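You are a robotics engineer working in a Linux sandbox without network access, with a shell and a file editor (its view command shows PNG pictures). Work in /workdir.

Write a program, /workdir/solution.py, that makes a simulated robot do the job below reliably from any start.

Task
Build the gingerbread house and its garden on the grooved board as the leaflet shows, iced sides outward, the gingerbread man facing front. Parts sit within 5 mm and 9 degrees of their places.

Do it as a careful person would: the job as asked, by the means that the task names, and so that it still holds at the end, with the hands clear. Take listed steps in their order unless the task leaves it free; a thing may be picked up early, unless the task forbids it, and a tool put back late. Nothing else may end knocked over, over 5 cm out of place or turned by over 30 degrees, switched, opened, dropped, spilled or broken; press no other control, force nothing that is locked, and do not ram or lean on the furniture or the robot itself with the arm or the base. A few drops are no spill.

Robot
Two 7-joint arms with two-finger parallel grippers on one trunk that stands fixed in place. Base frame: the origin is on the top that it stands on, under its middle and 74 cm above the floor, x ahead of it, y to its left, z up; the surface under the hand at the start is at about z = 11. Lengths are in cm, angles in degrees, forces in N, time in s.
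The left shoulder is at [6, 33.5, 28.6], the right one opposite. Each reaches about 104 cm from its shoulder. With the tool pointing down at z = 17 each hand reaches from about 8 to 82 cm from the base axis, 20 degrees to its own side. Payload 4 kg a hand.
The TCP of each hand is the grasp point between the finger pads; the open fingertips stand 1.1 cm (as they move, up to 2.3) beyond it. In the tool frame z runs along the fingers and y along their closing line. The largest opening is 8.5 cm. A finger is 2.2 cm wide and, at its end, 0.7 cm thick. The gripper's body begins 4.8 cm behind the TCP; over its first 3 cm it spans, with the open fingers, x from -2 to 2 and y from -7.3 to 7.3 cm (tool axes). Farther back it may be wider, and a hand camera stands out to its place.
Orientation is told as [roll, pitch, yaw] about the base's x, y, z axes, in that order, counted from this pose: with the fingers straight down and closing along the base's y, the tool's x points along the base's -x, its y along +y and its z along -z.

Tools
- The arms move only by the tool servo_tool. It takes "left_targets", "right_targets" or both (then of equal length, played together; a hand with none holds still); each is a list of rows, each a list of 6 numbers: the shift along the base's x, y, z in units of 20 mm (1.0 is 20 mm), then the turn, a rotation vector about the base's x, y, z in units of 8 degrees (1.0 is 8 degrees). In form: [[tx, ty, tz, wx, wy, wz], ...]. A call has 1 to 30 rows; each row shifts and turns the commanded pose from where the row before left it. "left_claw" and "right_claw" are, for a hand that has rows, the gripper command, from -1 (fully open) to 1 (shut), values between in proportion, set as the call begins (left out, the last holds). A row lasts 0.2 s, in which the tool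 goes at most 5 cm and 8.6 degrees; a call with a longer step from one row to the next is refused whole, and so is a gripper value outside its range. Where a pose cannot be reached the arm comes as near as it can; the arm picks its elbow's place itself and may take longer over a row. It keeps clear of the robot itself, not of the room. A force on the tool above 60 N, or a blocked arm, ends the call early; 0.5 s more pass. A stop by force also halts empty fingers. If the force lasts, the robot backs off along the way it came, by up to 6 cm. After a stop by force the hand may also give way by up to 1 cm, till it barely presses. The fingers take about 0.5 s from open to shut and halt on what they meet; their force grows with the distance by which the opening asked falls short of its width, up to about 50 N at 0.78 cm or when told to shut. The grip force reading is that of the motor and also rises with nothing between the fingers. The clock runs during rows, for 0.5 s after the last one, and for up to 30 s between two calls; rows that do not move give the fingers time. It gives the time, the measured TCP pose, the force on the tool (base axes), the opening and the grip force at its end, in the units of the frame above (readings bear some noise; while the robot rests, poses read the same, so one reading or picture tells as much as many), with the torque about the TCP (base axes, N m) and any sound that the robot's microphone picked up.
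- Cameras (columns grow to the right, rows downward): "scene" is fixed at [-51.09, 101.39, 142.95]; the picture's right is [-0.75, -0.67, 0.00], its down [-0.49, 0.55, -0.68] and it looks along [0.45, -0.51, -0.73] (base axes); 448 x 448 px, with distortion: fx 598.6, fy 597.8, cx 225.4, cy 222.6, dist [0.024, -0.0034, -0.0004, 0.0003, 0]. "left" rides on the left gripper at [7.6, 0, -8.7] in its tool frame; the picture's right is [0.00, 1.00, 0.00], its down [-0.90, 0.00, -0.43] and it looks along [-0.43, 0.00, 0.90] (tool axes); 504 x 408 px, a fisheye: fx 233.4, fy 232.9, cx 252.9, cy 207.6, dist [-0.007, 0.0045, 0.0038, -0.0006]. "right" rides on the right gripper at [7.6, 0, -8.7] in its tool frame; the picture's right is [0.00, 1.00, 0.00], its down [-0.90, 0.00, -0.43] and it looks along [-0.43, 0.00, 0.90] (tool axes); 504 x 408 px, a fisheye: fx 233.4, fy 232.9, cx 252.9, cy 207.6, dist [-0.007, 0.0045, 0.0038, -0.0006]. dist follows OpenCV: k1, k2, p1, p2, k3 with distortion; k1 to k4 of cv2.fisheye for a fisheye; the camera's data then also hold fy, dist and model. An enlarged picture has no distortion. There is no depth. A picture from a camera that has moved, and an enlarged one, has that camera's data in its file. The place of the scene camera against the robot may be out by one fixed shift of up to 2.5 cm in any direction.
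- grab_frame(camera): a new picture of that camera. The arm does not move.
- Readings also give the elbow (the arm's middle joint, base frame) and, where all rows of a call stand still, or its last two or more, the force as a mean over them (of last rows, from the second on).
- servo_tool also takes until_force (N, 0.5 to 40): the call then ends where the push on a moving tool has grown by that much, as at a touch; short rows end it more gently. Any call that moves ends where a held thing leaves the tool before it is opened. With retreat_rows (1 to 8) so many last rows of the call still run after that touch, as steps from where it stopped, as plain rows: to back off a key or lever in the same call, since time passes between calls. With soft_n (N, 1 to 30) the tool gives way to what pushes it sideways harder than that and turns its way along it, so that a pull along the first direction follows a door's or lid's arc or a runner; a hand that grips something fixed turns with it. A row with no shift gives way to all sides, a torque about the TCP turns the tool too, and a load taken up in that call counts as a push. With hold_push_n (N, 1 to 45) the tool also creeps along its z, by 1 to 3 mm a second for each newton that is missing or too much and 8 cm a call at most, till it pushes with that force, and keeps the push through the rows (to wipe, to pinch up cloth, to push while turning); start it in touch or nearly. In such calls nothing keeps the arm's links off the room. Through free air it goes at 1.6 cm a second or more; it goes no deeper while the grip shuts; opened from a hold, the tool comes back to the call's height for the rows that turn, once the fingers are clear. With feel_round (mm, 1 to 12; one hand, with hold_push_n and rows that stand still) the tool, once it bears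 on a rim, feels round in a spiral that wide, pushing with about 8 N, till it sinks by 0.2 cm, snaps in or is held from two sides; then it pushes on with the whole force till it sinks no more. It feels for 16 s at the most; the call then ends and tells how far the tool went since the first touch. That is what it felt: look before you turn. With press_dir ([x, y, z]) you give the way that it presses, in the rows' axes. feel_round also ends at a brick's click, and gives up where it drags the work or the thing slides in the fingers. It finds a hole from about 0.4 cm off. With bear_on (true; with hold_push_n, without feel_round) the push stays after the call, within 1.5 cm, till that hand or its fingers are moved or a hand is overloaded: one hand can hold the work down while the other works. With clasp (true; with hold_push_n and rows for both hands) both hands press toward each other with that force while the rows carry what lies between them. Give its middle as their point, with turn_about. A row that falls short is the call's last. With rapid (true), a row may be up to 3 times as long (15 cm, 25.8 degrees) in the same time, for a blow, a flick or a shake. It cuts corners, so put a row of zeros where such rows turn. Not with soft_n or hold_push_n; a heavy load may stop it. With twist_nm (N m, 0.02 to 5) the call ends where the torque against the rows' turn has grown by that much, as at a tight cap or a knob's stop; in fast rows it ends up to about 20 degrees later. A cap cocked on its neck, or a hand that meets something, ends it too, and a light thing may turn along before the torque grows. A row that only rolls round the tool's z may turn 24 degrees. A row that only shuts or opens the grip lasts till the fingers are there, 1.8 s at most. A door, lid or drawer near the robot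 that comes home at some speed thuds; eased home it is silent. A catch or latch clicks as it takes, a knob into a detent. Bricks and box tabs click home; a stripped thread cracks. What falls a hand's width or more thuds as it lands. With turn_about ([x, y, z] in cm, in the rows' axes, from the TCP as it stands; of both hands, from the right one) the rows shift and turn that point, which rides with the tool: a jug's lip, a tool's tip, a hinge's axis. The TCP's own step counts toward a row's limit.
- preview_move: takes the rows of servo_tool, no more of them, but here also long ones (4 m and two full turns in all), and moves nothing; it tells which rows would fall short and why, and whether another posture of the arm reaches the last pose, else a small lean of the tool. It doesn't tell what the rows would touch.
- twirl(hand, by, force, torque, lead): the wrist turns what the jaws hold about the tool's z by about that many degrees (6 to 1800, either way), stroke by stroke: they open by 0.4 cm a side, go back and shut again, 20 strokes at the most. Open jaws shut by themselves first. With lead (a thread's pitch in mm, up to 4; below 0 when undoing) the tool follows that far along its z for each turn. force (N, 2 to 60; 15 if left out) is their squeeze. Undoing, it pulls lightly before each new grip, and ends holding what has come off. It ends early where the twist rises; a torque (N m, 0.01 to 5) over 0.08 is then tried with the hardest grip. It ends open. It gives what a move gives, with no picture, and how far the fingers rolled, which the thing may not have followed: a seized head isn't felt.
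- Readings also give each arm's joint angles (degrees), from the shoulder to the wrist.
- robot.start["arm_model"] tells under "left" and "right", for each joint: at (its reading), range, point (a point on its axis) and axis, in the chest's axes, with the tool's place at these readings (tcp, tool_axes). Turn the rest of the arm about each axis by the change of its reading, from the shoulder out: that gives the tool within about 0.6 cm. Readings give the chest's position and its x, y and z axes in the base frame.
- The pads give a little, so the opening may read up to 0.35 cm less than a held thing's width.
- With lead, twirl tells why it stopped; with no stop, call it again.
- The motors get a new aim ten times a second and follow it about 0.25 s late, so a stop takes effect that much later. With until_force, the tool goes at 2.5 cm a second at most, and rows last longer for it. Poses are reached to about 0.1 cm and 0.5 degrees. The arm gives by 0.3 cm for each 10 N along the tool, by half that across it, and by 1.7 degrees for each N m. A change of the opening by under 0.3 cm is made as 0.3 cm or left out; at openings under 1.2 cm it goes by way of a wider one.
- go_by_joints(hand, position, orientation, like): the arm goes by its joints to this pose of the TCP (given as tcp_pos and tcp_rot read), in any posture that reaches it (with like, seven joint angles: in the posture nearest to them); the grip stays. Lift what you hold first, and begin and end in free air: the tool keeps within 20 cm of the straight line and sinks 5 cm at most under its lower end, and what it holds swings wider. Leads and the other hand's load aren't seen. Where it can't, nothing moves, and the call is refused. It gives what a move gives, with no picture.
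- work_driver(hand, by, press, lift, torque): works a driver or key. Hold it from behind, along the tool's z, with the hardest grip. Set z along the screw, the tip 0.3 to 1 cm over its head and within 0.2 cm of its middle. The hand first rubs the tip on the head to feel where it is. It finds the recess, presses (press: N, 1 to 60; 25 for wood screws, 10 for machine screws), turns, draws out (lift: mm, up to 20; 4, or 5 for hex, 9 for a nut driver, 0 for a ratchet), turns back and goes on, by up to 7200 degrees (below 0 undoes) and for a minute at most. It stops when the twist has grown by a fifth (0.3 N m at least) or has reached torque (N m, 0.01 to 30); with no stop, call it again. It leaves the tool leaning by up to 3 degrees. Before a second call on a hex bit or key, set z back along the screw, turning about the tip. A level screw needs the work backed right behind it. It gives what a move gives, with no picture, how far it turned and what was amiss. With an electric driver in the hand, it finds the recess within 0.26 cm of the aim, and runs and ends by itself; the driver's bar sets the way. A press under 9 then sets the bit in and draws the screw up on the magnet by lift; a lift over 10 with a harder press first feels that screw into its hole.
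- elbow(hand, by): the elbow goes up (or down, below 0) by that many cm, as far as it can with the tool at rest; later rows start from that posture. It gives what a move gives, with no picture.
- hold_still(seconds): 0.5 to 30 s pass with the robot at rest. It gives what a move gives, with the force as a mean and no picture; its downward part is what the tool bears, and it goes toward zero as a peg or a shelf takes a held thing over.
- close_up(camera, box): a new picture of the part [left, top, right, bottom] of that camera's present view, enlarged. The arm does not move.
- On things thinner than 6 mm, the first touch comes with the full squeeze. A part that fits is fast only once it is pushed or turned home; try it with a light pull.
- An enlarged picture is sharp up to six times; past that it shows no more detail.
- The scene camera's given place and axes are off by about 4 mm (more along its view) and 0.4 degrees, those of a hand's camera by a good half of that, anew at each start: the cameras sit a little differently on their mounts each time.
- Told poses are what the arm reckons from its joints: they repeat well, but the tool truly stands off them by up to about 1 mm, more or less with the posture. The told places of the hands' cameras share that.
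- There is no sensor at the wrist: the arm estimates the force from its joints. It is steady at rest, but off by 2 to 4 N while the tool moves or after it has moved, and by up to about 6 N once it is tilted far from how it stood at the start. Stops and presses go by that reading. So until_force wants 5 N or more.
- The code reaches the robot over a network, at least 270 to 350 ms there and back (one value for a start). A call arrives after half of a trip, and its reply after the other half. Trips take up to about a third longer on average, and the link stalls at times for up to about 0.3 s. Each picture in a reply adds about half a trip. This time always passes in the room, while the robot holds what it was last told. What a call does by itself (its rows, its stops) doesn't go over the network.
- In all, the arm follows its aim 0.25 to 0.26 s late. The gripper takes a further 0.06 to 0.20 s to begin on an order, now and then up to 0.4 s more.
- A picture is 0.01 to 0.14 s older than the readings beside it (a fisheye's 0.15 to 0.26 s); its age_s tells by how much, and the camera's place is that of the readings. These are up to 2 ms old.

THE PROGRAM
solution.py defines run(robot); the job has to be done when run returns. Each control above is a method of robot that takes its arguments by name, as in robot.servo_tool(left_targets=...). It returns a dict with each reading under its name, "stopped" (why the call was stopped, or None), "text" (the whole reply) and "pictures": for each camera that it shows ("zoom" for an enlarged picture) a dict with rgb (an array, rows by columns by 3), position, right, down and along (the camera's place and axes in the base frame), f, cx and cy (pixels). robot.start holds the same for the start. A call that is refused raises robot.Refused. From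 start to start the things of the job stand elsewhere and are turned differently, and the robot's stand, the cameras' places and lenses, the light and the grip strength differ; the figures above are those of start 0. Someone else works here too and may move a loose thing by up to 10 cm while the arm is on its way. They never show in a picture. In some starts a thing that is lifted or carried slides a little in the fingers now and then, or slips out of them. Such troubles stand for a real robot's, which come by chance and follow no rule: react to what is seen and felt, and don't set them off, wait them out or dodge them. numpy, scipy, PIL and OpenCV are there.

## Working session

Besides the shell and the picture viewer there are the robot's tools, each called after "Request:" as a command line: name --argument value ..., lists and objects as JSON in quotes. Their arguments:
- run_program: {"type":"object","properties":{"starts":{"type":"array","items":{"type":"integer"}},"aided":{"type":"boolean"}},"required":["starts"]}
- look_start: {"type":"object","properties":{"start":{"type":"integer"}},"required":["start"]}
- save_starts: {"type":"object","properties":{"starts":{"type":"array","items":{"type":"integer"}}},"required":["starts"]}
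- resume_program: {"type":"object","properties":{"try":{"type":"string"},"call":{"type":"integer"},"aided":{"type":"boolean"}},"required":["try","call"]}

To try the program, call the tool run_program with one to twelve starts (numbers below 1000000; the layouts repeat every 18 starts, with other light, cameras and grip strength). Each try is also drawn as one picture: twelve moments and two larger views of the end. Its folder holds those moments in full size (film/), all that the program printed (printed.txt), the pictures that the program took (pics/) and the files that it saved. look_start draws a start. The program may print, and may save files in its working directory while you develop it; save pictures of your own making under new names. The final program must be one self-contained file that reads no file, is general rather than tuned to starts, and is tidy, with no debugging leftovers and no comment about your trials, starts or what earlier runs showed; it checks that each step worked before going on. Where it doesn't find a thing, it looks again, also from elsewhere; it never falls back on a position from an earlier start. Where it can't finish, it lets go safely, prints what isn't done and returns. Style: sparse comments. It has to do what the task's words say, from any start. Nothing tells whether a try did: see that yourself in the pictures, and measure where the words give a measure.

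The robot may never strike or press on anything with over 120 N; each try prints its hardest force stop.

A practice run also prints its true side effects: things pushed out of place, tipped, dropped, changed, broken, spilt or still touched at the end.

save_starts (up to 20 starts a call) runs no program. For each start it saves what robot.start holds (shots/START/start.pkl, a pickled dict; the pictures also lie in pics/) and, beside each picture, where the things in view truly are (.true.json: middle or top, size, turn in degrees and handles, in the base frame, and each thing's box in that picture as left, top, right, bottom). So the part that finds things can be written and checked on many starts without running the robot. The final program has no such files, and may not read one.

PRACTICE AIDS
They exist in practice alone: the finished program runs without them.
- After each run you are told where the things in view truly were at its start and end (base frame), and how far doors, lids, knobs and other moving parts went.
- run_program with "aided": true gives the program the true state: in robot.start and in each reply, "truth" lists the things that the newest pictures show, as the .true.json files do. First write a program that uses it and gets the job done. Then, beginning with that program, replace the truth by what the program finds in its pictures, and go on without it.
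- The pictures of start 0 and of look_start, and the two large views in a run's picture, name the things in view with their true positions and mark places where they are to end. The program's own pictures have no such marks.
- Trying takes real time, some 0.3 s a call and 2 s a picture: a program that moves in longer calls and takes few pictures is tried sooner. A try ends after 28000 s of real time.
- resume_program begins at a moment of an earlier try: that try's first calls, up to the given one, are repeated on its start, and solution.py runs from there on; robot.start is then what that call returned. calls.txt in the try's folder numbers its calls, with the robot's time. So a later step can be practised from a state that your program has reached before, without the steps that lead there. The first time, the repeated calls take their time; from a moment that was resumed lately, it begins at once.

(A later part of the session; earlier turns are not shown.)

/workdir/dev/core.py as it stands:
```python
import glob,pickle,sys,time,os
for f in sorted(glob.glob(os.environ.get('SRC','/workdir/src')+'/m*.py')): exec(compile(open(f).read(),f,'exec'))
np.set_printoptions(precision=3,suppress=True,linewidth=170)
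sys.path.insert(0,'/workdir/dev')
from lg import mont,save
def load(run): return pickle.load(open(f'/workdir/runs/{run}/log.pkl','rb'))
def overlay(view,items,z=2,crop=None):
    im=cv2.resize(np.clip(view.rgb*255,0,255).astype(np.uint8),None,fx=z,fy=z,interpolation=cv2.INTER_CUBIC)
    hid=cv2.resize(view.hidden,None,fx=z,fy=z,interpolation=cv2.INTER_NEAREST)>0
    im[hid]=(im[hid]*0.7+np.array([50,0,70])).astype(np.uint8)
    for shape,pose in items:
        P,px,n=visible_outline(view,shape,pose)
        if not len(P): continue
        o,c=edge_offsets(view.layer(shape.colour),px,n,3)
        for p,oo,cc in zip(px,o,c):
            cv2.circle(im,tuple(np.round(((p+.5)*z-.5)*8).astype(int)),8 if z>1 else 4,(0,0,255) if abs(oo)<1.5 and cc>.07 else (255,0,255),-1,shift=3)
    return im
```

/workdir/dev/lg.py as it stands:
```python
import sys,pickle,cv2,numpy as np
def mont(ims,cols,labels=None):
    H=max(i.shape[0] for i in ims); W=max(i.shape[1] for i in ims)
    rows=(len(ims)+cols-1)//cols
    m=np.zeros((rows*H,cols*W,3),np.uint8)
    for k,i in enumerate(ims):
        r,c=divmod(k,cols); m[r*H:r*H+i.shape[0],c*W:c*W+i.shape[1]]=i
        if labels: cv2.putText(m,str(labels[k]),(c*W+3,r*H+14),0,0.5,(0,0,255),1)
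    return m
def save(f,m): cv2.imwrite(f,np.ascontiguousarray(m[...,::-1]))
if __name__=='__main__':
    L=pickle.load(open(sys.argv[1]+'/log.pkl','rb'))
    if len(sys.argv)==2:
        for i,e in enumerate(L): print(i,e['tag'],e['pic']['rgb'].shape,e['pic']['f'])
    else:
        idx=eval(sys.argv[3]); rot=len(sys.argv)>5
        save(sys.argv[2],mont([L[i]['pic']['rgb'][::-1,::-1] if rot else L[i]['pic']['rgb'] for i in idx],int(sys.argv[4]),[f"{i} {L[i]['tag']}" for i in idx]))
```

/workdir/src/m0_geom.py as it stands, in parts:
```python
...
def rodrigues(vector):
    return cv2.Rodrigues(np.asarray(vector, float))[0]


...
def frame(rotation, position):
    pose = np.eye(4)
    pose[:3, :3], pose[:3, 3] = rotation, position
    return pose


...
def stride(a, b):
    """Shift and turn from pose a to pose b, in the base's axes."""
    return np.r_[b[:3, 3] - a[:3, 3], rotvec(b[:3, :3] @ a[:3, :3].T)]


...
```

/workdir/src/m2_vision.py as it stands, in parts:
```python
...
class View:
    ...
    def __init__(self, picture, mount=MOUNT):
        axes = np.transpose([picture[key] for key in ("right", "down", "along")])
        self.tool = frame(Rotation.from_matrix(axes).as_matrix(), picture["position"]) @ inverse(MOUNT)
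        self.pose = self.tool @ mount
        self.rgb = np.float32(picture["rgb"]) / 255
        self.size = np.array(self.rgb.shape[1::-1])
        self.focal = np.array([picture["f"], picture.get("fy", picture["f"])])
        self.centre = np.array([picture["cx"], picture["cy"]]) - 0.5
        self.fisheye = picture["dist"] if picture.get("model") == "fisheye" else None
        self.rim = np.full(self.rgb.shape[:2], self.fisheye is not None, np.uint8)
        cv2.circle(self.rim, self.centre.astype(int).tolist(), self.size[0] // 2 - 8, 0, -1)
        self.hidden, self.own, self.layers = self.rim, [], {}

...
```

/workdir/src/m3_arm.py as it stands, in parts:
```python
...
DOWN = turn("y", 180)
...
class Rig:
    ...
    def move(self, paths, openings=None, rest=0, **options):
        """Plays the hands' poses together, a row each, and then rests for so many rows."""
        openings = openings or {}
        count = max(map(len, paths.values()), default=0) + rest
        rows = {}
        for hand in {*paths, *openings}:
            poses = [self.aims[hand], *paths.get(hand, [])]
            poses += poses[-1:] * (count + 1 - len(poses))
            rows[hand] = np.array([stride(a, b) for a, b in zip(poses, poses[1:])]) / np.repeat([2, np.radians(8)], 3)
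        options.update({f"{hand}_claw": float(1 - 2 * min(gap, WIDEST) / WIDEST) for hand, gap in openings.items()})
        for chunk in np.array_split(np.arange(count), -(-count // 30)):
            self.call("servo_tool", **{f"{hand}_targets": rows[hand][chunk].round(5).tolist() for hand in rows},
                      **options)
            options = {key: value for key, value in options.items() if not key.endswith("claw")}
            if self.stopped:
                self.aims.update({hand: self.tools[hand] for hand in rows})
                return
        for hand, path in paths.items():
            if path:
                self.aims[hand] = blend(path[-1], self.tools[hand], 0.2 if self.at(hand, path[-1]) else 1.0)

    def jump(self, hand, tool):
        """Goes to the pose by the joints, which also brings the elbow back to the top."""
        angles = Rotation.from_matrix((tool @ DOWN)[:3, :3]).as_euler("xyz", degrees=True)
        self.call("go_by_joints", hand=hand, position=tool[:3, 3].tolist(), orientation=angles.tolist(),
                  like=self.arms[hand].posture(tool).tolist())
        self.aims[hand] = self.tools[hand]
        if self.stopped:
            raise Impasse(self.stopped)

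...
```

```bash
cd /workdir; cat src/m5_plan.py
```

```text
# ---------------------------------------------------------------- planning

Grasp = namedtuple("Grasp", "pose width ask wide play cost")
Place = namedtuple("Place", "poses hovers probes lowering asides", defaults=[()])
Route = namedtuple("Route", "poses over trail")
Plan = namedtuple("Plan", "hand part grasp place target")

FACE_GRIPS = {
    "wall": [(0.0, 6.4, 0.0), (0.0, 7.0, 0.4), (1.0, 7.0, 1.0), (1.8, 7.0, 1.8), (3.0, 6.4, 4.0)],
    "plain gable": [(0.0, 10.7, 0.0)],
    "doorway gable": [(0.0, 10.7, 0.0)],
    "door": [(0.0, 4.0, 0.0), (0.0, 4.5, 0.3), (0.4, 4.6, 0.8)],
    "lower tree": [(0.0, 6.6, 0.0), (0.0, 7.1, 0.3)],
    "upper tree": [(0.0, 8.15, 0.0)],
    "fence": [(0.0, 3.1, 0.0), (0.0, 3.5, 0.3), (1.44, 3.4, 1.0), (2.6, 3.4, 2.0)],
}
ROUGH = 20.0
RIM = TOP - SEAT
ASIDES = [[(0.0, 0.0), (0.0, 0.0), (0.0, 0.16), (0.0, -0.16)],
          [(0.0, 0.0), (0.18, 0.0), (-0.18, 0.0), (0.0, 0.3), (0.0, -0.3)],
          [(0.18, 0.16), (-0.18, -0.16), (0.18, -0.16), (-0.18, 0.16)]]


@cache
def grasps(kind):
    """Ways to hold a part: the tool's pose in the part's frame, the openings, and how the part can shift.

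    The openings asked for squeeze with about 4 N. A ROUGH grasp only serves to set a part aside.
    """
    found = []

    def add(x, z, beyond, yaws, leans, width, ask, tilts, cost=0.0):
        play = np.array([0.4, 0.08, 0.4, tilts[0], 4.0, tilts[1]])
        for yaw, lean in itertools.product(yaws, sorted({sign * lean for lean in leans for sign in (-1, 1)})):
            pose = hand_at((x, 0.0, z), yaw, lean) @ shift(z=beyond + drawn_back(width) - TIP)
            found.append(Grasp(pose, width, ask, min(width + 1.3, WIDEST), play, cost + (lean / 22) ** 2))

    for offset, z, cost in FACE_GRIPS.get(kind, []):
        for x in sorted({-offset, offset}):
            add(x, z, 1.35, (0, 180), (0, 8, 15, 22, 30, 37, 45), THICK, 0.66, (0.15, 0.15), cost)
    if kind == "fence":
        add(0.0, 2.9, 0.7, (90, 270), (0, 15, 30, 37, 45), 7.2, 7.125, (0.5, 1.0), ROUGH)
    elif kind == "man":
        add(0.0, 6.1, 0.6, (90, 270), (0, 15, 30), 2.0, 1.93, (1.5, 0.5))
    elif kind == "post":
        add(0.0, 5.1, 0.85, range(0, 360, 30), (0, 15, 30, 40), 1.68, 1.525, (3.0, 3.0))
    elif kind == "chimney":
        add(0.0, 3.9, 1.1, (0, 180), (0, 15, 30, 45), 2.8, 2.72, (1.5, 0.5))
        add(0.0, 3.9, 1.1, (90, 270), (0, 15, 30, 45), 4.0, 3.94, (1.5, 0.5), 0.5)
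        add(0.0, 3.6, 0.3, (0, 180), (34, 38, 45, 55), 2.8, 2.72, (1.5, 0.5), ROUGH)
        add(0.0, 3.6, 0.3, (90, 270), (34, 38, 45, 55), 4.0, 3.94, (1.5, 0.5), ROUGH)
    elif kind == "roof":
        for lean, beyond in ((0, 0.58), (12, 0.45), (20, 0.33), (27, 0.24)):
            for yaw in range(0, 360, 15):
                add(0.0, 1.55, beyond, [yaw], [lean], 2.12, 2.02, (1.0, 1.5), abs(np.cos(np.radians(yaw))))
    return found


def groove(u, v, yaws):
    """A place that a part is lowered into from a hover. Offsets from it are poses in the board's axes.

    The first probe ends in free air and the others past a rim that could stop the part. The asides are tried in
    groups; between two groups the part is measured anew.
    """
    hover, *probes, seated = (shift(z=RIM + z) for z in (0.65, 0.25, -0.35, -0.6, -0.85, -1.1))
    return Place([shift(u, v, SEAT) @ turn("z", yaw) for yaw in yaws], [hover], probes, [seated], ASIDES)


def from_ahead(place):
    """The part comes down ahead of those behind it, so that it does not land on them, and then moves up to them."""
    return place._replace(hovers=[shift(y=-0.35) @ place.hovers[0], *place.hovers])


def against_back(place):
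    """Once it is deep in its groove, the part is slid back as far as it goes, which leaves room in front."""
    return place._replace(lowering=[shift(y=0.17) @ offset for offset in (place.probes[-1], *place.lowering)])


def corner_first(place, side, tilt, slide, past):
    """A long foot tips over a rim unfelt, so one corner goes in first and is kept against the groove's end.

    A rim turns such a part in the fingers, so it is measured anew after each miss.
    """
    steps = [(0.35, 0.55, tilt), (0.35, -0.12, tilt), (-slide, -0.12, tilt), (-2 * slide, -0.5, -past),
             (-2 * slide, -0.85, -past), (0.0, -1.05, 0.0)]
    return place._replace(probes=[shift(side * u, 0.0, RIM + z) @ turn("y", -side * angle) for u, z, angle in steps],
                          asides=[[(0.0, y)] for y in (0.0, 0.0, 0.13, -0.13)])


def crossing(side):
    poses = [shift(side * 10.6, -4.8, SEAT + 1.3) @ turn("z", yaw) for yaw in (-90, 90)]
    return Place(poses, [shift(z=7.0)], [shift(z=z) for z in (3.9, 3.15, 2.6, 2.2)], [shift(z=0.15)], ASIDES)


def slope(side):
    pose = shift(side * 3.49, 4.5, SEAT + 9.62) @ turn("y", side * 39.85)
    up, out = -side * pose[:3, 0], pose[:3, 2]
    return Place([pose, pose @ turn("z", 180)], [shift(*0.5 * up + 1.2 * out)], [],
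                 [shift(*0.45 * up + 0.05 * out), shift(*0.05 * up)])


PLACES = {
    "plain gable": [corner_first(groove(0.0, 10.14, [180]), 1, 3.3, 0.25, 2.6)],
    "wall": [against_back(from_ahead(groove(side * 5.15, 4.5, [side * 90]))) for side in (-1, 1)],
    "doorway gable": [corner_first(from_ahead(groove(0.0, -1.14, [0])), 1, 3.3, 0.25, 2.6)],
    "door": [groove(-2.2, -3.39, [-90, 90])],
    "roof": [slope(-1), slope(1)],
    "chimney": [Place([shift(0.0, 7.5, SEAT + 12.0) @ turn("z", yaw) for yaw in (0, 180)],
                      [shift(z=1.05)], [], [shift(z=0.1)])],
    "lower tree": [groove(side * 10.6, -4.8, [0, 180]) for side in (-1, 1)],
    "upper tree": [crossing(-1), crossing(1)],
    "man": [groove(4.2, -6.0, [0])],
    "fence": [corner_first(groove(side * 8.5, -10.8, [0, 180]), side, 5.0, 0.15, 4.5) for side in (-1, 1)],
    "post": [groove(side * 2.7, -10.8, range(0, 360, 30)) for side in (-1, 1)],
}
IN_RACK = groove(0.0, 0.0, [])
ON_TABLE = Place([], [shift(z=1.0)], [], [shift(z=0.05)])
ELBOW_ROOM = Shape([rod(10.0, 0.0, 5.0)])


def ready(hand):
    return hand_at((42.0, SIDE[hand] * 19.0, 38.0), 180)


def backed(tool):
    return tool @ shift(z=-4.5)


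def raised(tool):
    return shift(z=2.5) @ tool


def let_go(grasp):
    return round(min(grasp.width + 0.9, WIDEST), 1)


def hand_with(opening, part=None, held=None):
    """The solids of a hand and of the part that it holds, in the tool frame."""
    return [(gripper(opening), np.eye(4))] + ([(part.shape, held)] if part else [])


def room(keys, bodies, solids, enough=0.1):
    """The least clearance of the bodies on their way through the keys; less than enough ends the check."""
    least = 2.0
    for tool, (shape, pose) in itertools.product(keys[:1] + (paced(keys, 0.3) if keys[1:] else []), bodies):
        least = min(least, carry(tool @ pose, shape.corners)[:, 2].min(), clearance(shape, tool @ pose, solids))
        if least < enough:
            break
    return least


def after(joints, trip):
    return joints | {hand: route.trail[-1] for move in trip for hand, route in move.items()}


class Planner:
    """Chooses hand, grasp and place for a part, and finds clear routes for the hands.

    spare widens all margins while a plan is chosen, so that it still holds when things turn out a little otherwise.
    """

    def __init__(self, arms, scene):
        self.arms, self.scene = arms, scene
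        self.failures, self.spare = Counter(), 0.0

    # ---- poses

    def station(self):
        """Where a held part is shown to the other hand's camera."""
        return carry(self.scene.board, (0.0, -6.5, 22.5))

    def shown(self, part, held):
        tool = hand_at((0.0, 0.0, 0.0), 180)
        return shift(*(self.station() - carry(tool @ held, part.shape.middle))) @ tool

    def overhead(self, behind=0.0):
        return hand_at(carry(self.scene.board, (0.0, behind - 3.0, 25.0)), 180)

    def lookouts(self, hand):
        """Poses from which the hand's camera overlooks its side of the table."""
        side, rack = SIDE[hand], self.scene.racks[hand][:3, 3]
        return [hand_at(rack + [-7.0, side * 2.0, 32.0], side * 90), hand_at(rack + [-7.0, 0.0, 30.0], side * 270, 12),
                ready(hand), hand_at((40.0, side * 40.0, 32.0), 180 + side * 30, 15),
                hand_at((28.0, side * 12.0, 32.0), side * 40, 15)]

    def rests(self, hand):
        """Where the free hand can watch from, best first, and then where it only keeps out of the way."""
        station, side, poses = self.station(), SIDE[hand], []
        best = np.degrees(np.arccos(np.clip((28.0 - station[0]) / 29.0, 0.0, 0.5)))
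        for bearing, distance, height in ((best, 29, 13.5), (best, 38, 18), (40, 34, 24), (best + 20, 36, 20)):
            tool = hand_at((0.0, 0.0, 0.0), side * bearing + 180, 35 - (height - 13.5))
            eye = station + carry(turn("z", side * bearing), (distance, 0.0, height))
            poses.append(shift(*(eye - (tool @ MOUNT)[:3, 3])) @ tool)
        for bearing, distance in ((15, 36), (45, 28), (75, 26), (110, 26)):
            place = carry(shift(*self.arms[hand].shoulder) @ turn("z", side * bearing), (distance, 0.0, 14.0))
            poses.append(hand_at(place, side * bearing + 180))
        return [tool for tool in poses
                if self.strain(hand, tool) < np.inf and room([tool], hand_with(WIDEST), self.scene.solids()) > 1.5]

    def hover(self, plan, offset, held):
        """The tool's pose that holds the part at an offset from its place."""
        anchor = frame(self.scene.board[:3, :3], plan.target[:3, 3])
        return anchor @ offset @ inverse(anchor) @ plan.target @ inverse(held)

    def way_down(self, plan, held):
        place = plan.place
        keys = [self.hover(plan, offset, held) for offset in place.hovers + place.probes[:-1] + place.lowering]
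        return [raised(keys[0]), *keys]

    # ---- routes

    def apart(self, trails):
        """Whether the arms keep clear of each other as they run through their postures together."""
        for step in range(max(map(len, trails.values()))):
            left, right = (self.arms[hand].balls(trails[hand][:step + 1][-1]) for hand in HANDS)
            gaps = np.linalg.norm(left[:, None] - right, axis=2) - BALL_RADII - BALL_RADII[:, None]
            if gaps.min() < 0.5 + self.spare:
                return False
        return True

    def links_clear(self, hand, trail):
        """Whether the arm stays over the table and off the mast."""
        y0, y1 = self.scene.table()[2:]
        x, y, _ = np.concatenate([self.arms[hand].balls(joints)[4:] for joints in trail[::2]]).T
        return min(y.min() - y0 - 3.0, y1 + 11.0 - y.max(), np.hypot(x, y).min() - 8.0) > self.spare

    def follow(self, hand, joints, poses):
        return self.arms[hand].follow(joints, poses, 1.0 + 2.5 * self.spare)

    def strain(self, hand, tool):
        """A cost for the posture that reaches a pose; infinite if none does."""
        arm = self.arms[hand]
        joints = arm.posture(tool)
        slack = arm.slack(joints)
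        if slack < 1.0 + 2.0 * self.spare or abs(joints[0]) > 135.0:
            return np.inf
        return max(0.0, 15.0 - slack) / 8 + max(0.0, 60.0 - joints[3]) / 15 + (abs(joints[6]) + abs(joints[4])) / 200

    def escapes(self, hand, tool, bodies, solids, ceiling):
        """Poses above the ceiling that lie in a clear straight line from the tool's."""
        rise = ceiling - min(carry(tool @ pose, shape.corners)[:, 2].min() for shape, pose in bodies)
        if rise <= 0.0:
            return [tool]
        margin = min(0.5 + 0.3 * self.spare, room([tool], bodies, solids, -np.inf) - 0.2 + 0.1 * self.spare)
        ways = [(0.0, 0.0), *[tool[:2, 2] / tool[2, 2]] * int(-0.99 < tool[2, 2] < -0.4),
                *circle(0.6, corners=8), *circle(1.3, corners=8)]
        ends = (shift(x * rise, y * rise, rise) @ tool for x, y in ways)
        return list(itertools.islice((end for end in ends if self.strain(hand, end) < np.inf
                                      and room([tool, end], bodies, solids, margin) >= margin), 4))

    def route(self, hand, joints, lead, goals, bodies, without=None):
        """A way through the lead poses, over the top of things and down through the goals, or None.

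        Route.over counts the poses before the way down. The part given as without isn't in the way.
        """
        arm, solids = self.arms[hand], self.scene.solids(without)
        lead = [arm.forward(joints)[0], *lead]
        if len(lead + goals) == 2 and close(lead[0], goals[0], 1.0):
            return Route([], 0, [joints])
        opening, closing = (paced(keys, 0.35) if keys[1:] else [] for keys in (lead, goals))
        tops = [carry(part.pose, part.shape.corners)[:, 2].max() for part in self.scene.parts if part.place]
        for ceiling in (max([13.0, *tops]) + 2.0, 22.0, 29.0):
            firsts, lasts = (self.escapes(hand, tool, bodies, solids, ceiling) for tool in (lead[-1], goals[0]))
            for first in firsts * bool(lasts):
                rise = self.follow(hand, joints, opening + paced([lead[-1], first]))
                for last in lasts * bool(rise):
                    sweep = arm.sweep(rise[-1], last)
                    poses = opening + paced([lead[-1], first, *sweep])
                    descent = paced([last, goals[0]], 0.8) * (last is not goals[0]) + closing
                    trail = self.follow(hand, joints, poses + descent)
                    if trail and self.links_clear(hand, trail) and all(
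                            room([tool], bodies, solids) > 0.45 + 0.25 * self.spare for tool in paced([first, *sweep])):
                        return Route(poses + descent, len(poses), trail)
        return None

    def trip(self, joints, hand, route, onward=()):
        """Moves that take a hand along its route, and the other one clear of the postures that follow; or None.

        A move holds the routes that the hands run together.
        """
        other, ahead = OTHER[hand], [route.trail[-1], *onward]
        for rest in self.rests(other):
            way = self.apart({hand: ahead, other: [self.arms[other].posture(rest)]}) and self.route(
                other, joints[other], [], [rest], hand_with(WIDEST))
            if way and self.apart({hand: ahead, other: way.trail[-1:]}):
                own, others = {hand: route}, {other: way}
                for trip in ([own | others], [others, own], [own, others]):
                    if all(self.apart({each: move[each].trail if each in move else [after(joints, trip[:index])[each]]
                                       for each in HANDS}) for index, move in enumerate(trip)):
                        return trip
        return None

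    def stuck(self, hand, joints):
        return not any(self.route(hand, joints[hand], [], [rest], hand_with(WIDEST)) for rest in self.rests(hand)[::-1])

    def going(self, hand, joints, goal, bodies, without):
        route = self.route(hand, joints[hand], [], [goal], bodies, without)
        return route and self.trip(joints, hand, route)

    def fetching(self, plan, joints):
        """The trip to above the part, and the postures at the station with it (or just above its home); or None."""
        hand, part, grasp = plan[:3]
        tool, held = part.pose @ grasp.pose, inverse(grasp.pose)
        there = self.route(hand, joints[hand], [], [backed(tool), tool], hand_with(grasp.wide), part)
        goal = self.shown(part, held) if plan.place.poses else raised(tool)
        back = there and self.route(hand, there.trail[-1], [raised(tool)][:len(plan.place.poses)], [goal],
                                    hand_with(grasp.width, part, held), part)
        above = back and Route(there.poses[:there.over], there.over, there.trail[:there.over + 1])
        trip = above and self.trip(joints, hand, above, there.trail[there.over:] + back.trail)
        return trip and (trip, after(joints, trip) | {hand: back.trail[-1]})

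    def bringing(self, plan, joints, held):
        """The trip that brings the held part to the first hover over its place, or None."""
        hand, part, grasp = plan[:3]
        keys = self.way_down(plan, held)
        route = self.route(hand, joints[hand], [], keys[:2], hand_with(grasp.width, part, held), part)
        onward = route and self.follow(hand, route.trail[-1], paced([*keys[1:], backed(keys[-1])]))
        return onward and self.trip(joints, hand, route, onward)

    # ---- choosing

    def vacancies(self, kind):
        return [place for place in PLACES[kind] if all(part.place is not place for part in self.scene.parts)]

    def destinations(self, hand, part):
        """The part's free places on the board, as (cost, place, pose)."""
        return [((part.kind != "post") * 0.3 * rank, place, self.scene.board @ pose)
                for place in self.vacancies(part.kind) for rank, pose in enumerate(place.poses)]

    def asides(self, hand, part):
        """Places from which the part would be easier to take: its rack's far groove, or open spots on the table."""
        scene, solids = self.scene, self.scene.solids(part)
        if part.home in HANDS:
            target = scene.racks[part.home] @ shift(z=0.4)
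            free = clearance(part.shape, target, scene.part_solids()) > 1.0
            return [(0.0, IN_RACK, target)] * int(free)
        x0, x1, y0, y1 = scene.table() + [8, -8, 8, -8]
        spots = sorted((abs(np.hypot(*(self.arms[hand].shoulder[:2] - (x, y))) - 42.0) / 5, x, y)
                       for x in np.arange(max(x0, 10.0), x1, 4.0) for y in np.arange(y0, y1, 4.0))
        spots = itertools.islice((spot for spot in spots if clearance(ELBOW_ROOM, shift(*spot[1:]), solids) > 0), 4)
        return [(cost, ON_TABLE, shift(x, y) @ turn("z", heading(part.pose) + yaw))
                for cost, x, y in spots for yaw in range(0, 360, 45)] * (part.kind in LOOSE)

    def options(self, kind, destinations):
        """Plans for a part of that kind that the arms reach, with their costs."""
        for hand, part in itertools.product(HANDS, self.scene.waiting(kind)):
            def cost(pose, grasp):
                across = SIDE[hand] * carry(inverse(self.scene.board), pose[:3, 3])[0]
                return np.clip(across / 5, 0.0, 3.0) + self.strain(hand, pose @ grasp.pose)

            ends = destinations(hand, part)
            for grasp in grasps(kind):
                first = grasp.cost + cost(part.pose, grasp) + 3.0 * self.failures[hand, id(part), id(grasp)]
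                for extra, place, target in ends * int(first < np.inf):
                    total = first + extra + cost(target, grasp)
                    if total < np.inf and not (place.poses and grasp.cost >= ROUGH):
                        yield total, Plan(hand, part, grasp, place, target)

    def pick_room(self, plan):
        tool, solids = plan.part.pose @ plan.grasp.pose, self.scene.solids(plan.part)
        return min(room([tool, backed(tool)], hand_with(plan.grasp.wide), solids),
                   room([tool, raised(tool)], hand_with(plan.grasp.width), solids))

    def put_room(self, plan):
        keys, solids = self.way_down(plan, inverse(plan.grasp.pose)), self.scene.solids(plan.part)
        return min(room([keys[-1], backed(keys[-1])], hand_with(let_go(plan.grasp)), solids),
                   room(keys[::-1], hand_with(plan.grasp.width), solids))

    def in_sight(self, plan):
        """Whether the hand's camera has a free view of the part at its place."""
        eye = (plan.target @ plan.grasp.pose @ MOUNT)[:3, 3]
        ray = np.linspace(eye, carry(plan.target, plan.part.shape.middle), 50)[:-8]
        return all(shape.gap(carry(inverse(pose), ray)) > 0.0 for shape, pose in self.scene.part_solids(plan.part))

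    def choose(self, options, joints):
        """The easiest plan with room to spare, else with less, and its first trip; None if there is none."""
        options, known = sorted(options, key=lambda option: option[0]), {}

        def once(key, work, *arguments):
            if (work, key) not in known:
                known[work, key] = work(*arguments)
            return known[work, key]

        for margin, surcharge in ((0.5, 2.5), (0.3, 5.0), (0.12, 9.0), (0.12, np.inf)):
            for cost, plan in options:
                pick = plan.hand, id(plan.part), id(plan.grasp)
                put = *pick, id(plan.target)
                if cost > options[0][0] + surcharge:
                    break
                if surcharge < np.inf and not once(put, self.in_sight, plan):
                    continue
                if once(pick, self.pick_room, plan) >= margin and once(put, self.put_room, plan) >= margin:
                    fetch = once(pick, self.fetching, plan, joints)
                    if fetch and once(put, self.bringing, plan, fetch[1], inverse(plan.grasp.pose)):
                        return plan, fetch[0]
        return None

    def plan(self, kind, joints, destinations, spare=1.0):
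        self.spare = spare
        chosen = not any(self.stuck(hand, joints) for hand in HANDS) and self.choose(
            self.options(kind, destinations), joints)
        self.spare = 0.0
        return chosen

    def warily(self, work, *arguments):
        """The work's result with wide margins, or else with narrow ones."""
        self.spare = 1.0
        result = work(*arguments)
        self.spare = 0.0
        return result or work(*arguments)
```

```bash
cd /workdir; cat src/m4_scene.py; cat dev/exp_picks.py; cat dev/f.sh; ls runs 2>/dev/null | tail -5; ls
```

```text
# ---------------------------------------------------------------- scene

ON_BOTH_RACKS = [("wall", 3.2, -5.0), ("lower tree", -4.6, -10.0), ("upper tree", 4.6, -10.0), ("fence", 4.0, -15.0)]
ON_RACK = {"left": [("doorway gable", 0.0, 0.0), ("door", -6.8, -5.0)] + ON_BOTH_RACKS,
           "right": [("plain gable", 0.0, 0.0), ("man", -6.2, -5.0)] + ON_BOTH_RACKS}
LOOSE = {"roof": 2, "chimney": 1, "post": 2}
LEAST_CONTRAST = {"roof": 0.14, "chimney": 0.2, "post": 0.14}
LEAST_SHARE = {"roof": 0.7, "chimney": 0.65, "post": 0.3}
CAUGHT = {"fence": 9.5, "plain gable": 6.5, "doorway gable": 6.5}  # the tilt with one end on the rim
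STANDING = [1.0, 1.0, 0.03, 0.1, 0.1, 4.0]


class Part:
    """home is the table, a hand's name for the rack on that side, or the board; place is set once it is built in."""

    def __init__(self, kind, pose, home="table"):
        self.kind, self.shape, self.pose, self.home = kind, SHAPES[kind], pose, home
        self.place = self.seen = None

    def surround(self, margin=0.0):
        offsets = margin * np.r_[np.eye(3), -np.eye(3)]
        return (carry(self.pose, self.shape.corners)[:, None] + offsets).reshape(-1, 3)


class Scene:
    """What stands where on the table."""

    def __init__(self, arms):
        self.robot = [(MAST, np.eye(4))] + [(COLUMN, shift(*arm.points[0, :2])) for arm in arms.values()]
        self.board, self.leaflet, self.racks, self.parts = None, None, {}, []

    def part_solids(self, *without):
        return [(part.shape, part.pose) for part in self.parts if part not in without]

    def solids(self, *without):
        middle = shift(*self.table().reshape(2, 2).mean(1))
        fixed = [(BOARD, self.board), (LEAFLET, self.leaflet), (SURROUNDINGS, middle)]
        return self.robot + fixed + [(RACK, pose) for pose in self.racks.values()] + self.part_solids(*without)

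    def table(self):
        x, y = np.mean([pose[:2, 3] for pose in self.racks.values()], axis=0)
        return np.array([x - 49.0, x + 31.0, y - 61.7, y + 61.7])

    def waiting(self, kind):
        return [part for part in self.parts if part.kind == kind and part.place is None]

    def missing(self, kind):
        return LOOSE.get(kind, 0) - sum(part.kind == kind for part in self.parts)

    def find_fixtures(self, views):
        """Finds the board and the racks roughly; tells whether they were all seen."""
        (contrast, board), = search(BOARD, views, (10, 55, -30, 35), np.arange(-116.0, -63.0, 2.0))
        self.board = level(fit(BOARD, board, views, STANDING, [0.8, 0.5, 0.3]).pose)
        contrasts = [contrast]
        for hand in HANDS:
            x, y = self.board[:2, 3] + [10.0, SIDE[hand] * 30.0]
            (contrast, self.racks[hand]), = search(
                TOPS["rack"], views, (x - 12, x + 12, y - 10, y + 10), np.arange(-96.0, -83.0, 3.0))
            contrasts.append(contrast)
        return min(contrasts) > 0.1

    def measure_fixtures(self, views):
        self.parts = [Part(kind, self.racks[hand] @ shift(-SIDE[hand] * outward, back, 0.4), hand)
                      for hand in HANDS for kind, outward, back in ON_RACK[hand]]
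        for hand in HANDS:
            self.measure_rack(hand, views, STANDING, [1.0, 0.6, 0.4, 0.3])
        x0, x1, y0, y1 = self.table()
        for view in views:
            view.hide([(BOARD, self.board), *((RACK, pose) for pose in self.racks.values()), *self.part_solids()])
        region = (x1 - 30, x1 - 12, (y0 + y1) / 2 - 12, (y0 + y1) / 2 + 12)
        (_, self.leaflet), = search(TOPS["leaflet"], views, region, np.arange(-105.0, -74.0, 1.0))

    def measure_rack(self, hand, views, doubt, reaches):
        seen = fit(RACK, self.racks[hand], [view.hide(self.part_solids()) for view in views], doubt, reaches)
        if seen.found > 30 and seen.share > 0.5:
            change = level(seen.pose) @ inverse(self.racks[hand])
            self.racks[hand] = level(seen.pose)
            for part in self.parts:
                if part.home == hand:
                    part.pose = change @ part.pose

    def find_loose(self, kind, views, region, count):
        """Adds up to so many parts of that kind that stand in the region."""
        top, shape = TOPS[kind], TOPS[kind] if kind == "chimney" else SHAPES[kind]
        alike = [solid for solid in self.solids() if kind != "post" or solid[0] not in (BOARD, RACK, MAST)]
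        for view in views:
            view.hide(alike, 1)
        yaws = np.arange(0.0, 180.0, {"roof": 6.0, "chimney": 15.0, "post": 180.0}[kind])
        found = []
        for contrast, pose in search(top, views, region, yaws, count + 3):
            if contrast > LEAST_CONTRAST[kind] and len(found) < count:
                seen = fit(shape, pose, views, STANDING, [0.7, 0.4, 0.25])
                if seen.found >= 12 and seen.share > LEAST_SHARE[kind]:
                    found.append(Part(kind, level(seen.pose)))
        self.parts += found
        return found

    def find_on_board(self, part, views):
        """The fit of a part that has been let go on the board, where its foot is hidden and one end may have caught."""
        shape, hiding = (TOPS[part.kind], []) if part.kind == "chimney" else (part.shape, self.part_solids(part))
        views = [view.hide(hiding, part=part) for view in views]
        floor = TOP + 0.2 - part.pose[2, 3] if part.pose[2, 3] < TOP else -1.0
        starts = [part.pose] + [part.pose @ shift(-0.3 * way, 0.0, 0.6) @ turn("y", way * CAUGHT[part.kind])
                                for way in (-1, 1) if part.kind in CAUGHT and part.place]
        plain, *tilted = (fit(shape, start, views, [0.3, 0.3, 0.3, 3.0, 3.0, 3.0], [0.8, 0.5, 0.3, 0.15],
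                              shift(*part.shape.middle), floor=floor) for start in starts)
        better = [each for each in tilted if each.found > plain.found + 5 and each.share > plain.share + 0.05]
        return max(better, key=lambda each: each.found, default=plain)

    def find_again(self, part, view, near):
        """Measures a part's pose anew from above it or from near by; tells whether it may still be there."""
        if part.home == "table":
            self.parts.remove(part)
            found = self.find_loose(part.kind, [view], np.repeat(part.pose[:2, 3], 2) + [-12, 12, -12, 12], 1)
            self.parts = [each for each in self.parts if each not in found] + [part]
            if found:
                part.pose = min((found[0].pose @ turn("z", yaw) for yaw in (0, 180)),
                                key=lambda pose: part.shape.miss(pose, part.pose))
                return True
        if part.home in HANDS and not near:
            self.measure_rack(part.home, [view], [0.3, 0.3, 0.03, 0.1, 0.1, 1.0], [0.5, 0.3, 0.2])
            return True
        view.hide(self.part_solids(part), part=part)
        seen = self.find_on_board(part, [view]) if part.home == "board" else fit(
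            EDGE_ON.get(part.kind, part.shape), part.pose, [view], [0.15, 0.2, 0.03, 0.3, 0.1, 0.4], [0.45, 0.3, 0.15],
            floor=1.4 if part.home in HANDS else -1.0)
        report("sighted", part, view, seen)
        if seen.share > 0.4:
            part.pose = seen.pose
        return seen.share > 0.3 or seen.expected < 15 or part.kind not in LOOSE
def _try(b, kind):
    pl, rig = b.planner, b.rig
    for part in list(b.scene.waiting(kind)):
        opts = [(c, p) for c, p in pl.options(kind, lambda hand, part: [(0.0, ON_TABLE, part.pose)]) if p.part is part and (p.grasp.cost < ROUGH or kind == 'chimney')]
        chosen = pl.choose(opts, rig.joints)
        if not chosen: print(kind, 'no plan'); continue
        def grip(hand, grasp, tool):
            ok = Builder.grip(b, hand, grasp, tool)
            raise Trouble('done' if ok else 'NOT HELD')
        b.grip = grip
        try: b.fetch(*chosen)
        except Trouble as t:
            if str(t) != 'done': print(kind, t)
_report = report
def report(tag, *a):
    if tag == 'down':
        rig = _B[0].rig; v = rig.look(a[0], carry(rig.tools[a[0]], [(1.1, 0, 1.0)]))
        _notes.append(f'{len(_log)} 0s down {_d(rig.aims[a[0]], v.tool)}')
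    _report(tag, *a)
def _build(b):
    _snaps.append(dict(mounts=b.rig.mounts, board=b.scene.board))
    for kind in ('door', 'fence', 'chimney', 'man', 'lower tree', 'wall'): _try(b, kind)
Builder.build = _build
f () 
{ 
    sed -E 's/ sd\([^)]*\)//; s/-0\.00/0.00/g; s/([ (-])0\.([0-9])/\1.\2/g; s/ j\(.*//' | cut -d' ' -f1,3- | cut -c1-130
}
024_start28
024_start33
024_start40
024_start42
024_start43
__pycache__
dev
pics
runs
shots
solution.py
src
start0
```

```bash
cd /workdir; for d in runs/024_*; do echo $d; grep -E " (plan|down|grip) " $d/notes.txt | cut -d' ' -f1,3- | awk '/plan/{k=$4" "$5} /down/{print k, $0}' | cut -c1-120; done; cat dev/t.py
```

```text
runs/024_start19
door left 20 down (0.00 -0.05 0.01)(-0.0 0.1 0.0)
fence left 29 down (0.02 0.07 -0.01)(-0.0 0.1 0.1)
fence right 38 down (-0.06 -0.04 0.04)(-0.0 -0.0 -0.0)
chimney right 47 down (-0.08 -0.01 0.04)(-0.2 0.3 -0.2)
chimney right 54 down (-0.04 0.00 0.03)(-0.0 -0.1 0.2)
chimney right 61 down (-0.04 -0.03 0.02)(-0.0 -0.0 0.2)
man right 70 down (-0.07 0.03 -0.01)(0.0 0.2 -0.2)
lower tree 79 down (0.03 0.02 0.03)(0.1 0.1 -0.0)
lower tree 88 down (0.01 -0.03 0.01)(0.1 0.1 0.1)
wall left 97 down (0.02 0.09 0.01)(-0.2 0.0 0.1)
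wall right 106 down (0.01 -0.04 0.01)(0.0 -0.0 -0.2)
runs/024_start28
door left 20 down (-0.06 -0.00 0.08)(0.1 -0.0 -0.2)
fence left 29 down (-0.08 0.01 0.11)(-0.1 0.2 0.1)
fence right 38 down (-0.11 0.07 0.00)(-0.1 -0.1 -0.0)
chimney right 47 down (0.03 0.07 -0.08)(-0.1 0.1 -0.0)
chimney right 54 down (0.00 0.06 -0.07)(-0.1 0.1 -0.0)
chimney right 61 down (-0.02 0.09 -0.04)(-0.1 0.1 -0.0)
man right 70 down (0.04 0.10 -0.07)(-0.1 0.0 -0.1)
lower tree 79 down (-0.09 0.04 0.09)(-0.1 0.2 -0.2)
lower tree 88 down (-0.10 0.02 0.00)(-0.2 -0.0 0.1)
wall left 97 down (0.13 -0.07 -0.02)(-0.0 -0.1 -0.2)
wall right 106 down (0.12 0.03 -0.05)(-0.2 -0.0 -0.0)
runs/024_start33
door left 20 down (-0.01 0.08 -0.02)(0.2 0.0 0.1)
fence left 29 down (-0.11 -0.07 0.06)(0.2 0.1 0.2)
fence right 38 down (-0.02 0.05 -0.05)(-0.1 -0.1 0.1)
chimney right 47 down (0.02 -0.04 -0.01)(-0.0 -0.1 0.1)
man right 56 down (0.09 -0.02 -0.04)(0.1 0.1 -0.1)
lower tree 65 down (-0.07 -0.04 0.04)(-0.1 -0.1 -0.0)
lower tree 74 down (0.00 0.08 -0.01)(0.0 -0.1 -0.1)
wall left 83 down (-0.08 0.00 0.04)(0.0 -0.2 0.1)
wall right 92 down (0.04 0.02 -0.01)(-0.1 -0.0 0.1)
runs/024_start40
door left 20 down (0.08 0.07 -0.03)(-0.1 -0.2 -0.2)
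fence left 29 down (-0.06 -0.06 0.06)(-0.0 0.1 0.0)
fence right 38 down (-0.03 0.09 -0.05)(-0.0 -0.1 -0.1)
chimney right 47 down (0.08 -0.01 -0.06)(-0.0 -0.1 -0.0)
chimney right 54 down (0.08 -0.04 -0.04)(-0.0 -0.0 0.0)
man right 63 down (0.07 0.04 -0.03)(0.0 0.2 -0.0)
lower tree 72 down (-0.07 -0.03 0.06)(-0.1 -0.1 -0.2)
lower tree 81 down (0.04 0.07 -0.00)(-0.1 -0.1 -0.1)
wall left 90 down (-0.02 -0.04 0.06)(-0.2 -0.0 0.1)
wall right 99 down (-0.04 -0.04 0.01)(0.0 -0.2 -0.2)
runs/024_start42
door left 20 down (0.02 -0.09 0.04)(0.1 -0.1 -0.1)
fence right 29 down (0.07 -0.03 0.02)(-0.1 0.2 -0.1)
fence right 38 down (0.02 -0.08 -0.01)(-0.2 -0.0 -0.1)
chimney right 47 down (-0.12 0.04 -0.03)(0.1 -0.0 0.1)
man right 56 down (-0.03 -0.08 0.02)(0.1 0.0 0.0)
lower tree 65 down (-0.05 -0.10 0.01)(0.1 -0.0 -0.1)
lower tree 74 down (0.06 -0.09 -0.03)(0.1 0.1 0.0)
wall left 83 down (0.04 0.07 0.01)(-0.0 0.2 -0.0)
wall right 92 down (-0.04 0.08 -0.03)(-0.0 -0.0 0.2)
runs/024_start43
door left 20 down (0.01 0.05 0.05)(-0.3 0.1 -0.2)
fence left 29 down (0.03 0.11 -0.06)(-0.1 -0.1 -0.1)
fence right 38 down (-0.10 -0.05 -0.01)(-0.0 -0.0 -0.0)
chimney right 47 down (-0.11 -0.04 -0.03)(-0.0 0.1 0.1)
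chimney right 54 down (-0.09 -0.04 -0.03)(0.0 0.1 0.1)
man right 63 down (0.05 -0.04 -0.04)(-0.0 0.0 -0.1)
lower tree 72 down (0.05 0.12 0.01)(0.0 0.1 0.1)
lower tree 81 down (-0.04 0.05 -0.05)(-0.2 -0.1 -0.0)
wall right 90 down (0.03 0.05 -0.00)(-0.0 -0.1 0.1)
wall right 100 down (-0.05 -0.08 0.01)(-0.2 0.1 0.0)
# print calls: t.py run from to
from core import *
d=load(sys.argv[1]); lo,hi=int(sys.argv[2]),int(sys.argv[3]); full=len(sys.argv)>4
for i,(n,k,r) in enumerate(d['log'],1):
    if lo<=i<=hi:
        ks={a:(len(b) if isinstance(b,list) and 'targets' in a else (round((1-b)/2*8.5,2) if 'claw' in a else b)) for a,b in k.items()}
        print(i,n,ks)
        if full: print('    ',r.get('text',r))
        elif 'left_opening' in r:
            for h in HANDS:
                if h+'_targets' in k or k.get('hand')==h: print('    ',h,r[h+'_tcp_pos'],r[h+'_tcp_rot'],'o',r[h+'_opening'],'g',r[h+'_gripper_force'],'F',r[h+'_wrist_force'],r['stopped'] or '',r.get('heard') or '')
        elif 'refused' in r: print('    ',r)
```

```bash
cd /workdir; cat dev/core.py | head -60; cat > dev/s14.py <<'E'
# commanded (integrated) versus measured pose
from core import *
d=load(sys.argv[1]); hand=sys.argv[2]; lo,hi=int(sys.argv[3]),int(sys.argv[4])
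def tool(r): return frame(Rotation.from_euler('xyz',r[hand+'_tcp_rot'],degrees=True).as_matrix(),r[hand+'_tcp_pos'])@DOWN
cmd=tool(d['start'])
for i,(n,k,r) in enumerate(d['log'],1):
    if n=='go_by_joints' and k['hand']==hand:
        cmd=frame(Rotation.from_euler('xyz',k['orientation'],degrees=True).as_matrix(),k['position'])@DOWN
    elif n=='servo_tool' and hand+'_targets' in k:
        rows=np.array(k[hand+'_targets'])*np.repeat([2,np.radians(8)],3)
        for w in rows: cmd=frame(rodrigues(w[3:])@cmd[:3,:3],cmd[:3,3]+w[:3])
    else: continue
    if lo<=i<=hi:
        e=stride(cmd,tool(r)); s=rows.sum(0) if n=='servo_tool' else np.zeros(6)
        print(i,n[:5],len(rows),'mv',np.round(s[:3],1),'last',np.round(rows[-1][:3],2),'err',np.round(e[:3],2),np.round(np.degrees(e[3:]),1), 'at',np.round(cmd[:3,3]), r['stopped'] or '')
E
python3 dev/s14.py 024_start43 left 1 110
```

```text
import glob,pickle,sys,time,os
for f in sorted(glob.glob(os.environ.get('SRC','/workdir/src')+'/m*.py')): exec(compile(open(f).read(),f,'exec'))
np.set_printoptions(precision=3,suppress=True,linewidth=170)
sys.path.insert(0,'/workdir/dev')
from lg import mont,save
def load(run): return pickle.load(open(f'/workdir/runs/{run}/log.pkl','rb'))
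def overlay(view,items,z=2,crop=None):
    im=cv2.resize(np.clip(view.rgb*255,0,255).astype(np.uint8),None,fx=z,fy=z,interpolation=cv2.INTER_CUBIC)
    hid=cv2.resize(view.hidden,None,fx=z,fy=z,interpolation=cv2.INTER_NEAREST)>0
    im[hid]=(im[hid]*0.7+np.array([50,0,70])).astype(np.uint8)
    for shape,pose in items:
        P,px,n=visible_outline(view,shape,pose)
        if not len(P): continue
        o,c=edge_offsets(view.layer(shape.colour),px,n,3)
        for p,oo,cc in zip(px,o,c):
            cv2.circle(im,tuple(np.round(((p+.5)*z-.5)*8).astype(int)),8 if z>1 else 4,(0,0,255) if abs(oo)<1.5 and cc>.07 else (255,0,255),-1,shift=3)
    return im
1 servo 7 mv [0.  0.  9.2] last [0. 0. 0.] err [-0.06 -0.03  0.02] [0.1 0.  0. ] at [54. -2. 38.] 
2 go_by 7 mv [0. 0. 0.] last [0. 0. 0.] err [-0.01 -0.05  0.08] [ 0.1 -0.2 -0.2] at [42. 19. 38.] 
4 servo 1 mv [0. 0. 0.] last [0. 0. 0.] err [ 0.   -0.05  0.06] [ 0.1 -0.1 -0.2] at [42. 19. 38.] 
7 servo 14 mv [-20.5   6.4  -6.1] last [0. 0. 0.] err [-0.01 -0.01  0.04] [-0.2 -0.   0.1] at [21. 25. 32.] 
10 servo 25 mv [-0. -2. -2.] last [0. 0. 0.] err [ 0.04  0.01 -0.01] [ 0.1  0.  -0.1] at [21. 23. 30.] 
15 servo 25 mv [  2.   -9.9 -12.4] last [0. 0. 0.] err [-0.03 -0.02  0.  ] [ 0.2 -0.1  0. ] at [23. 13. 18.] 
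17 servo 5 mv [-0.1  0.2 -7.8] last [0. 0. 0.] err [-0.04  0.01  0.02] [ 0.3 -0.1  0.2] at [23. 14. 10.] 
19 servo 5 mv [-0.   2.4 -3.9] last [-0.    0.29 -0.51] err [ 0.05  0.04 -0.03] [-0.1  0.1  0.2] at [23. 16.  6.] 
21 servo 2 mv [0. 0. 0.] last [0. 0. 0.] err [ 0.06  0.02 -0.  ] [-0.1  0.1  0.3] at [23. 16.  6.] 
22 servo 2 mv [0. 0. 0.] last [0. 0. 0.] err [ 0.06  0.02 -0.  ] [-0.1  0.1  0.3] at [23. 16.  6.] 
23 servo 5 mv [ 0.  -2.2  3.9] last [ 0.   -0.28  0.49] err [ 0.05  0.03 -0.  ] [-0.2  0.1  0.2] at [23. 14. 10.] 
24 servo 7 mv [-10.    9.8   7.7] last [0. 0. 0.] err [ 0.01  0.05 -0.01] [ 0.  -0.1  0.1] at [13. 24. 17.] 
26 servo 5 mv [ 0.1 -0.2 -9.6] last [0. 0. 0.] err [ 0.04 -0.01 -0.01] [ 0.  -0.   0.3] at [13. 23.  8.] 
28 servo 5 mv [-0.1  3.3 -3.2] last [-0.    0.41 -0.41] err [-0.01 -0.01  0.04] [ 0.1 -0.   0.2] at [13. 27.  5.] 
30 servo 2 mv [0. 0. 0.] last [0. 0. 0.] err [0.07 0.01 0.04] [ 0.1 -0.1  0.2] at [13. 27.  5.] 
31 servo 2 mv [0. 0. 0.] last [0. 0. 0.] err [0.07 0.   0.03] [ 0.1 -0.1  0.2] at [13. 27.  5.] 
32 servo 5 mv [ 0.  -3.2  3.2] last [ 0.  -0.4  0.4] err [-0.03  0.    0.05] [-0.  -0.1  0.2] at [13. 23.  8.] 
33 servo 24 mv [  9.6 -13.9  25.4] last [0. 0. 0.] err [0.08 0.02 0.11] [-0.1  0.2  0.1] at [23. 10. 33.] 
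67 servo 22 mv [ -4.5   6.3 -15.6] last [0. 0. 0.] err [ 0.02 -0.06  0.02] [-0.1  0.1 -0.1] at [18. 16. 18.] 
69 servo 4 mv [-0.   0.3 -5.8] last [0. 0. 0.] err [-0.    0.04  0.03] [-0.1  0.1 -0.1] at [18. 16. 12.] 
71 servo 5 mv [-0.1  2.2 -3.9] last [-0.    0.3  -0.52] err [-0.02  0.04  0.01] [-0.1  0.  -0.2] at [18. 18.  8.] 
73 servo 2 mv [0. 0. 0.] last [0. 0. 0.] err [0.01 0.01 0.05] [-0.1 -0.1 -0.1] at [18. 18.  8.] 
74 servo 2 mv [0. 0. 0.] last [0. 0. 0.] err [-0.    0.01  0.05] [-0.1 -0.1 -0.1] at [18. 18.  8.] 
75 servo 5 mv [ 0.  -2.2  3.9] last [ 0.   -0.28  0.49] err [0.05 0.06 0.01] [-0.2 -0.1 -0.2] at [18. 16. 12.] 
76 servo 23 mv [ 4.6 -6.6 21.4] last [0. 0. 0.] err [0.04 0.02 0.07] [ 0.2 -0.1  0.1] at [23. 10. 33.] 
85 servo 15 mv [18.1 33.2  9.4] last [0. 0. 0.] err [ 0.   -0.    0.01] [0.1 0.1 0.1] at [41. 43. 43.] 
95 servo 11 mv [-18.1 -33.2  -9.4] last [0. 0. 0.] err [-0.05  0.    0.01] [-0.   0.1 -0. ] at [23. 10. 33.] 
104 servo 3 mv [-0.   0.   4.8] last [0.   0.   1.21] err [0.04 0.04 0.01] [ 0.1 -0.  -0. ] at [23. 10. 38.] 
105 go_by 3 mv [0. 0. 0.] last [0.   0.   1.21] err [ 0.02 -0.01  0.  ] [ 0.1 -0.1 -0.2] at [42. 19. 38.] 
```

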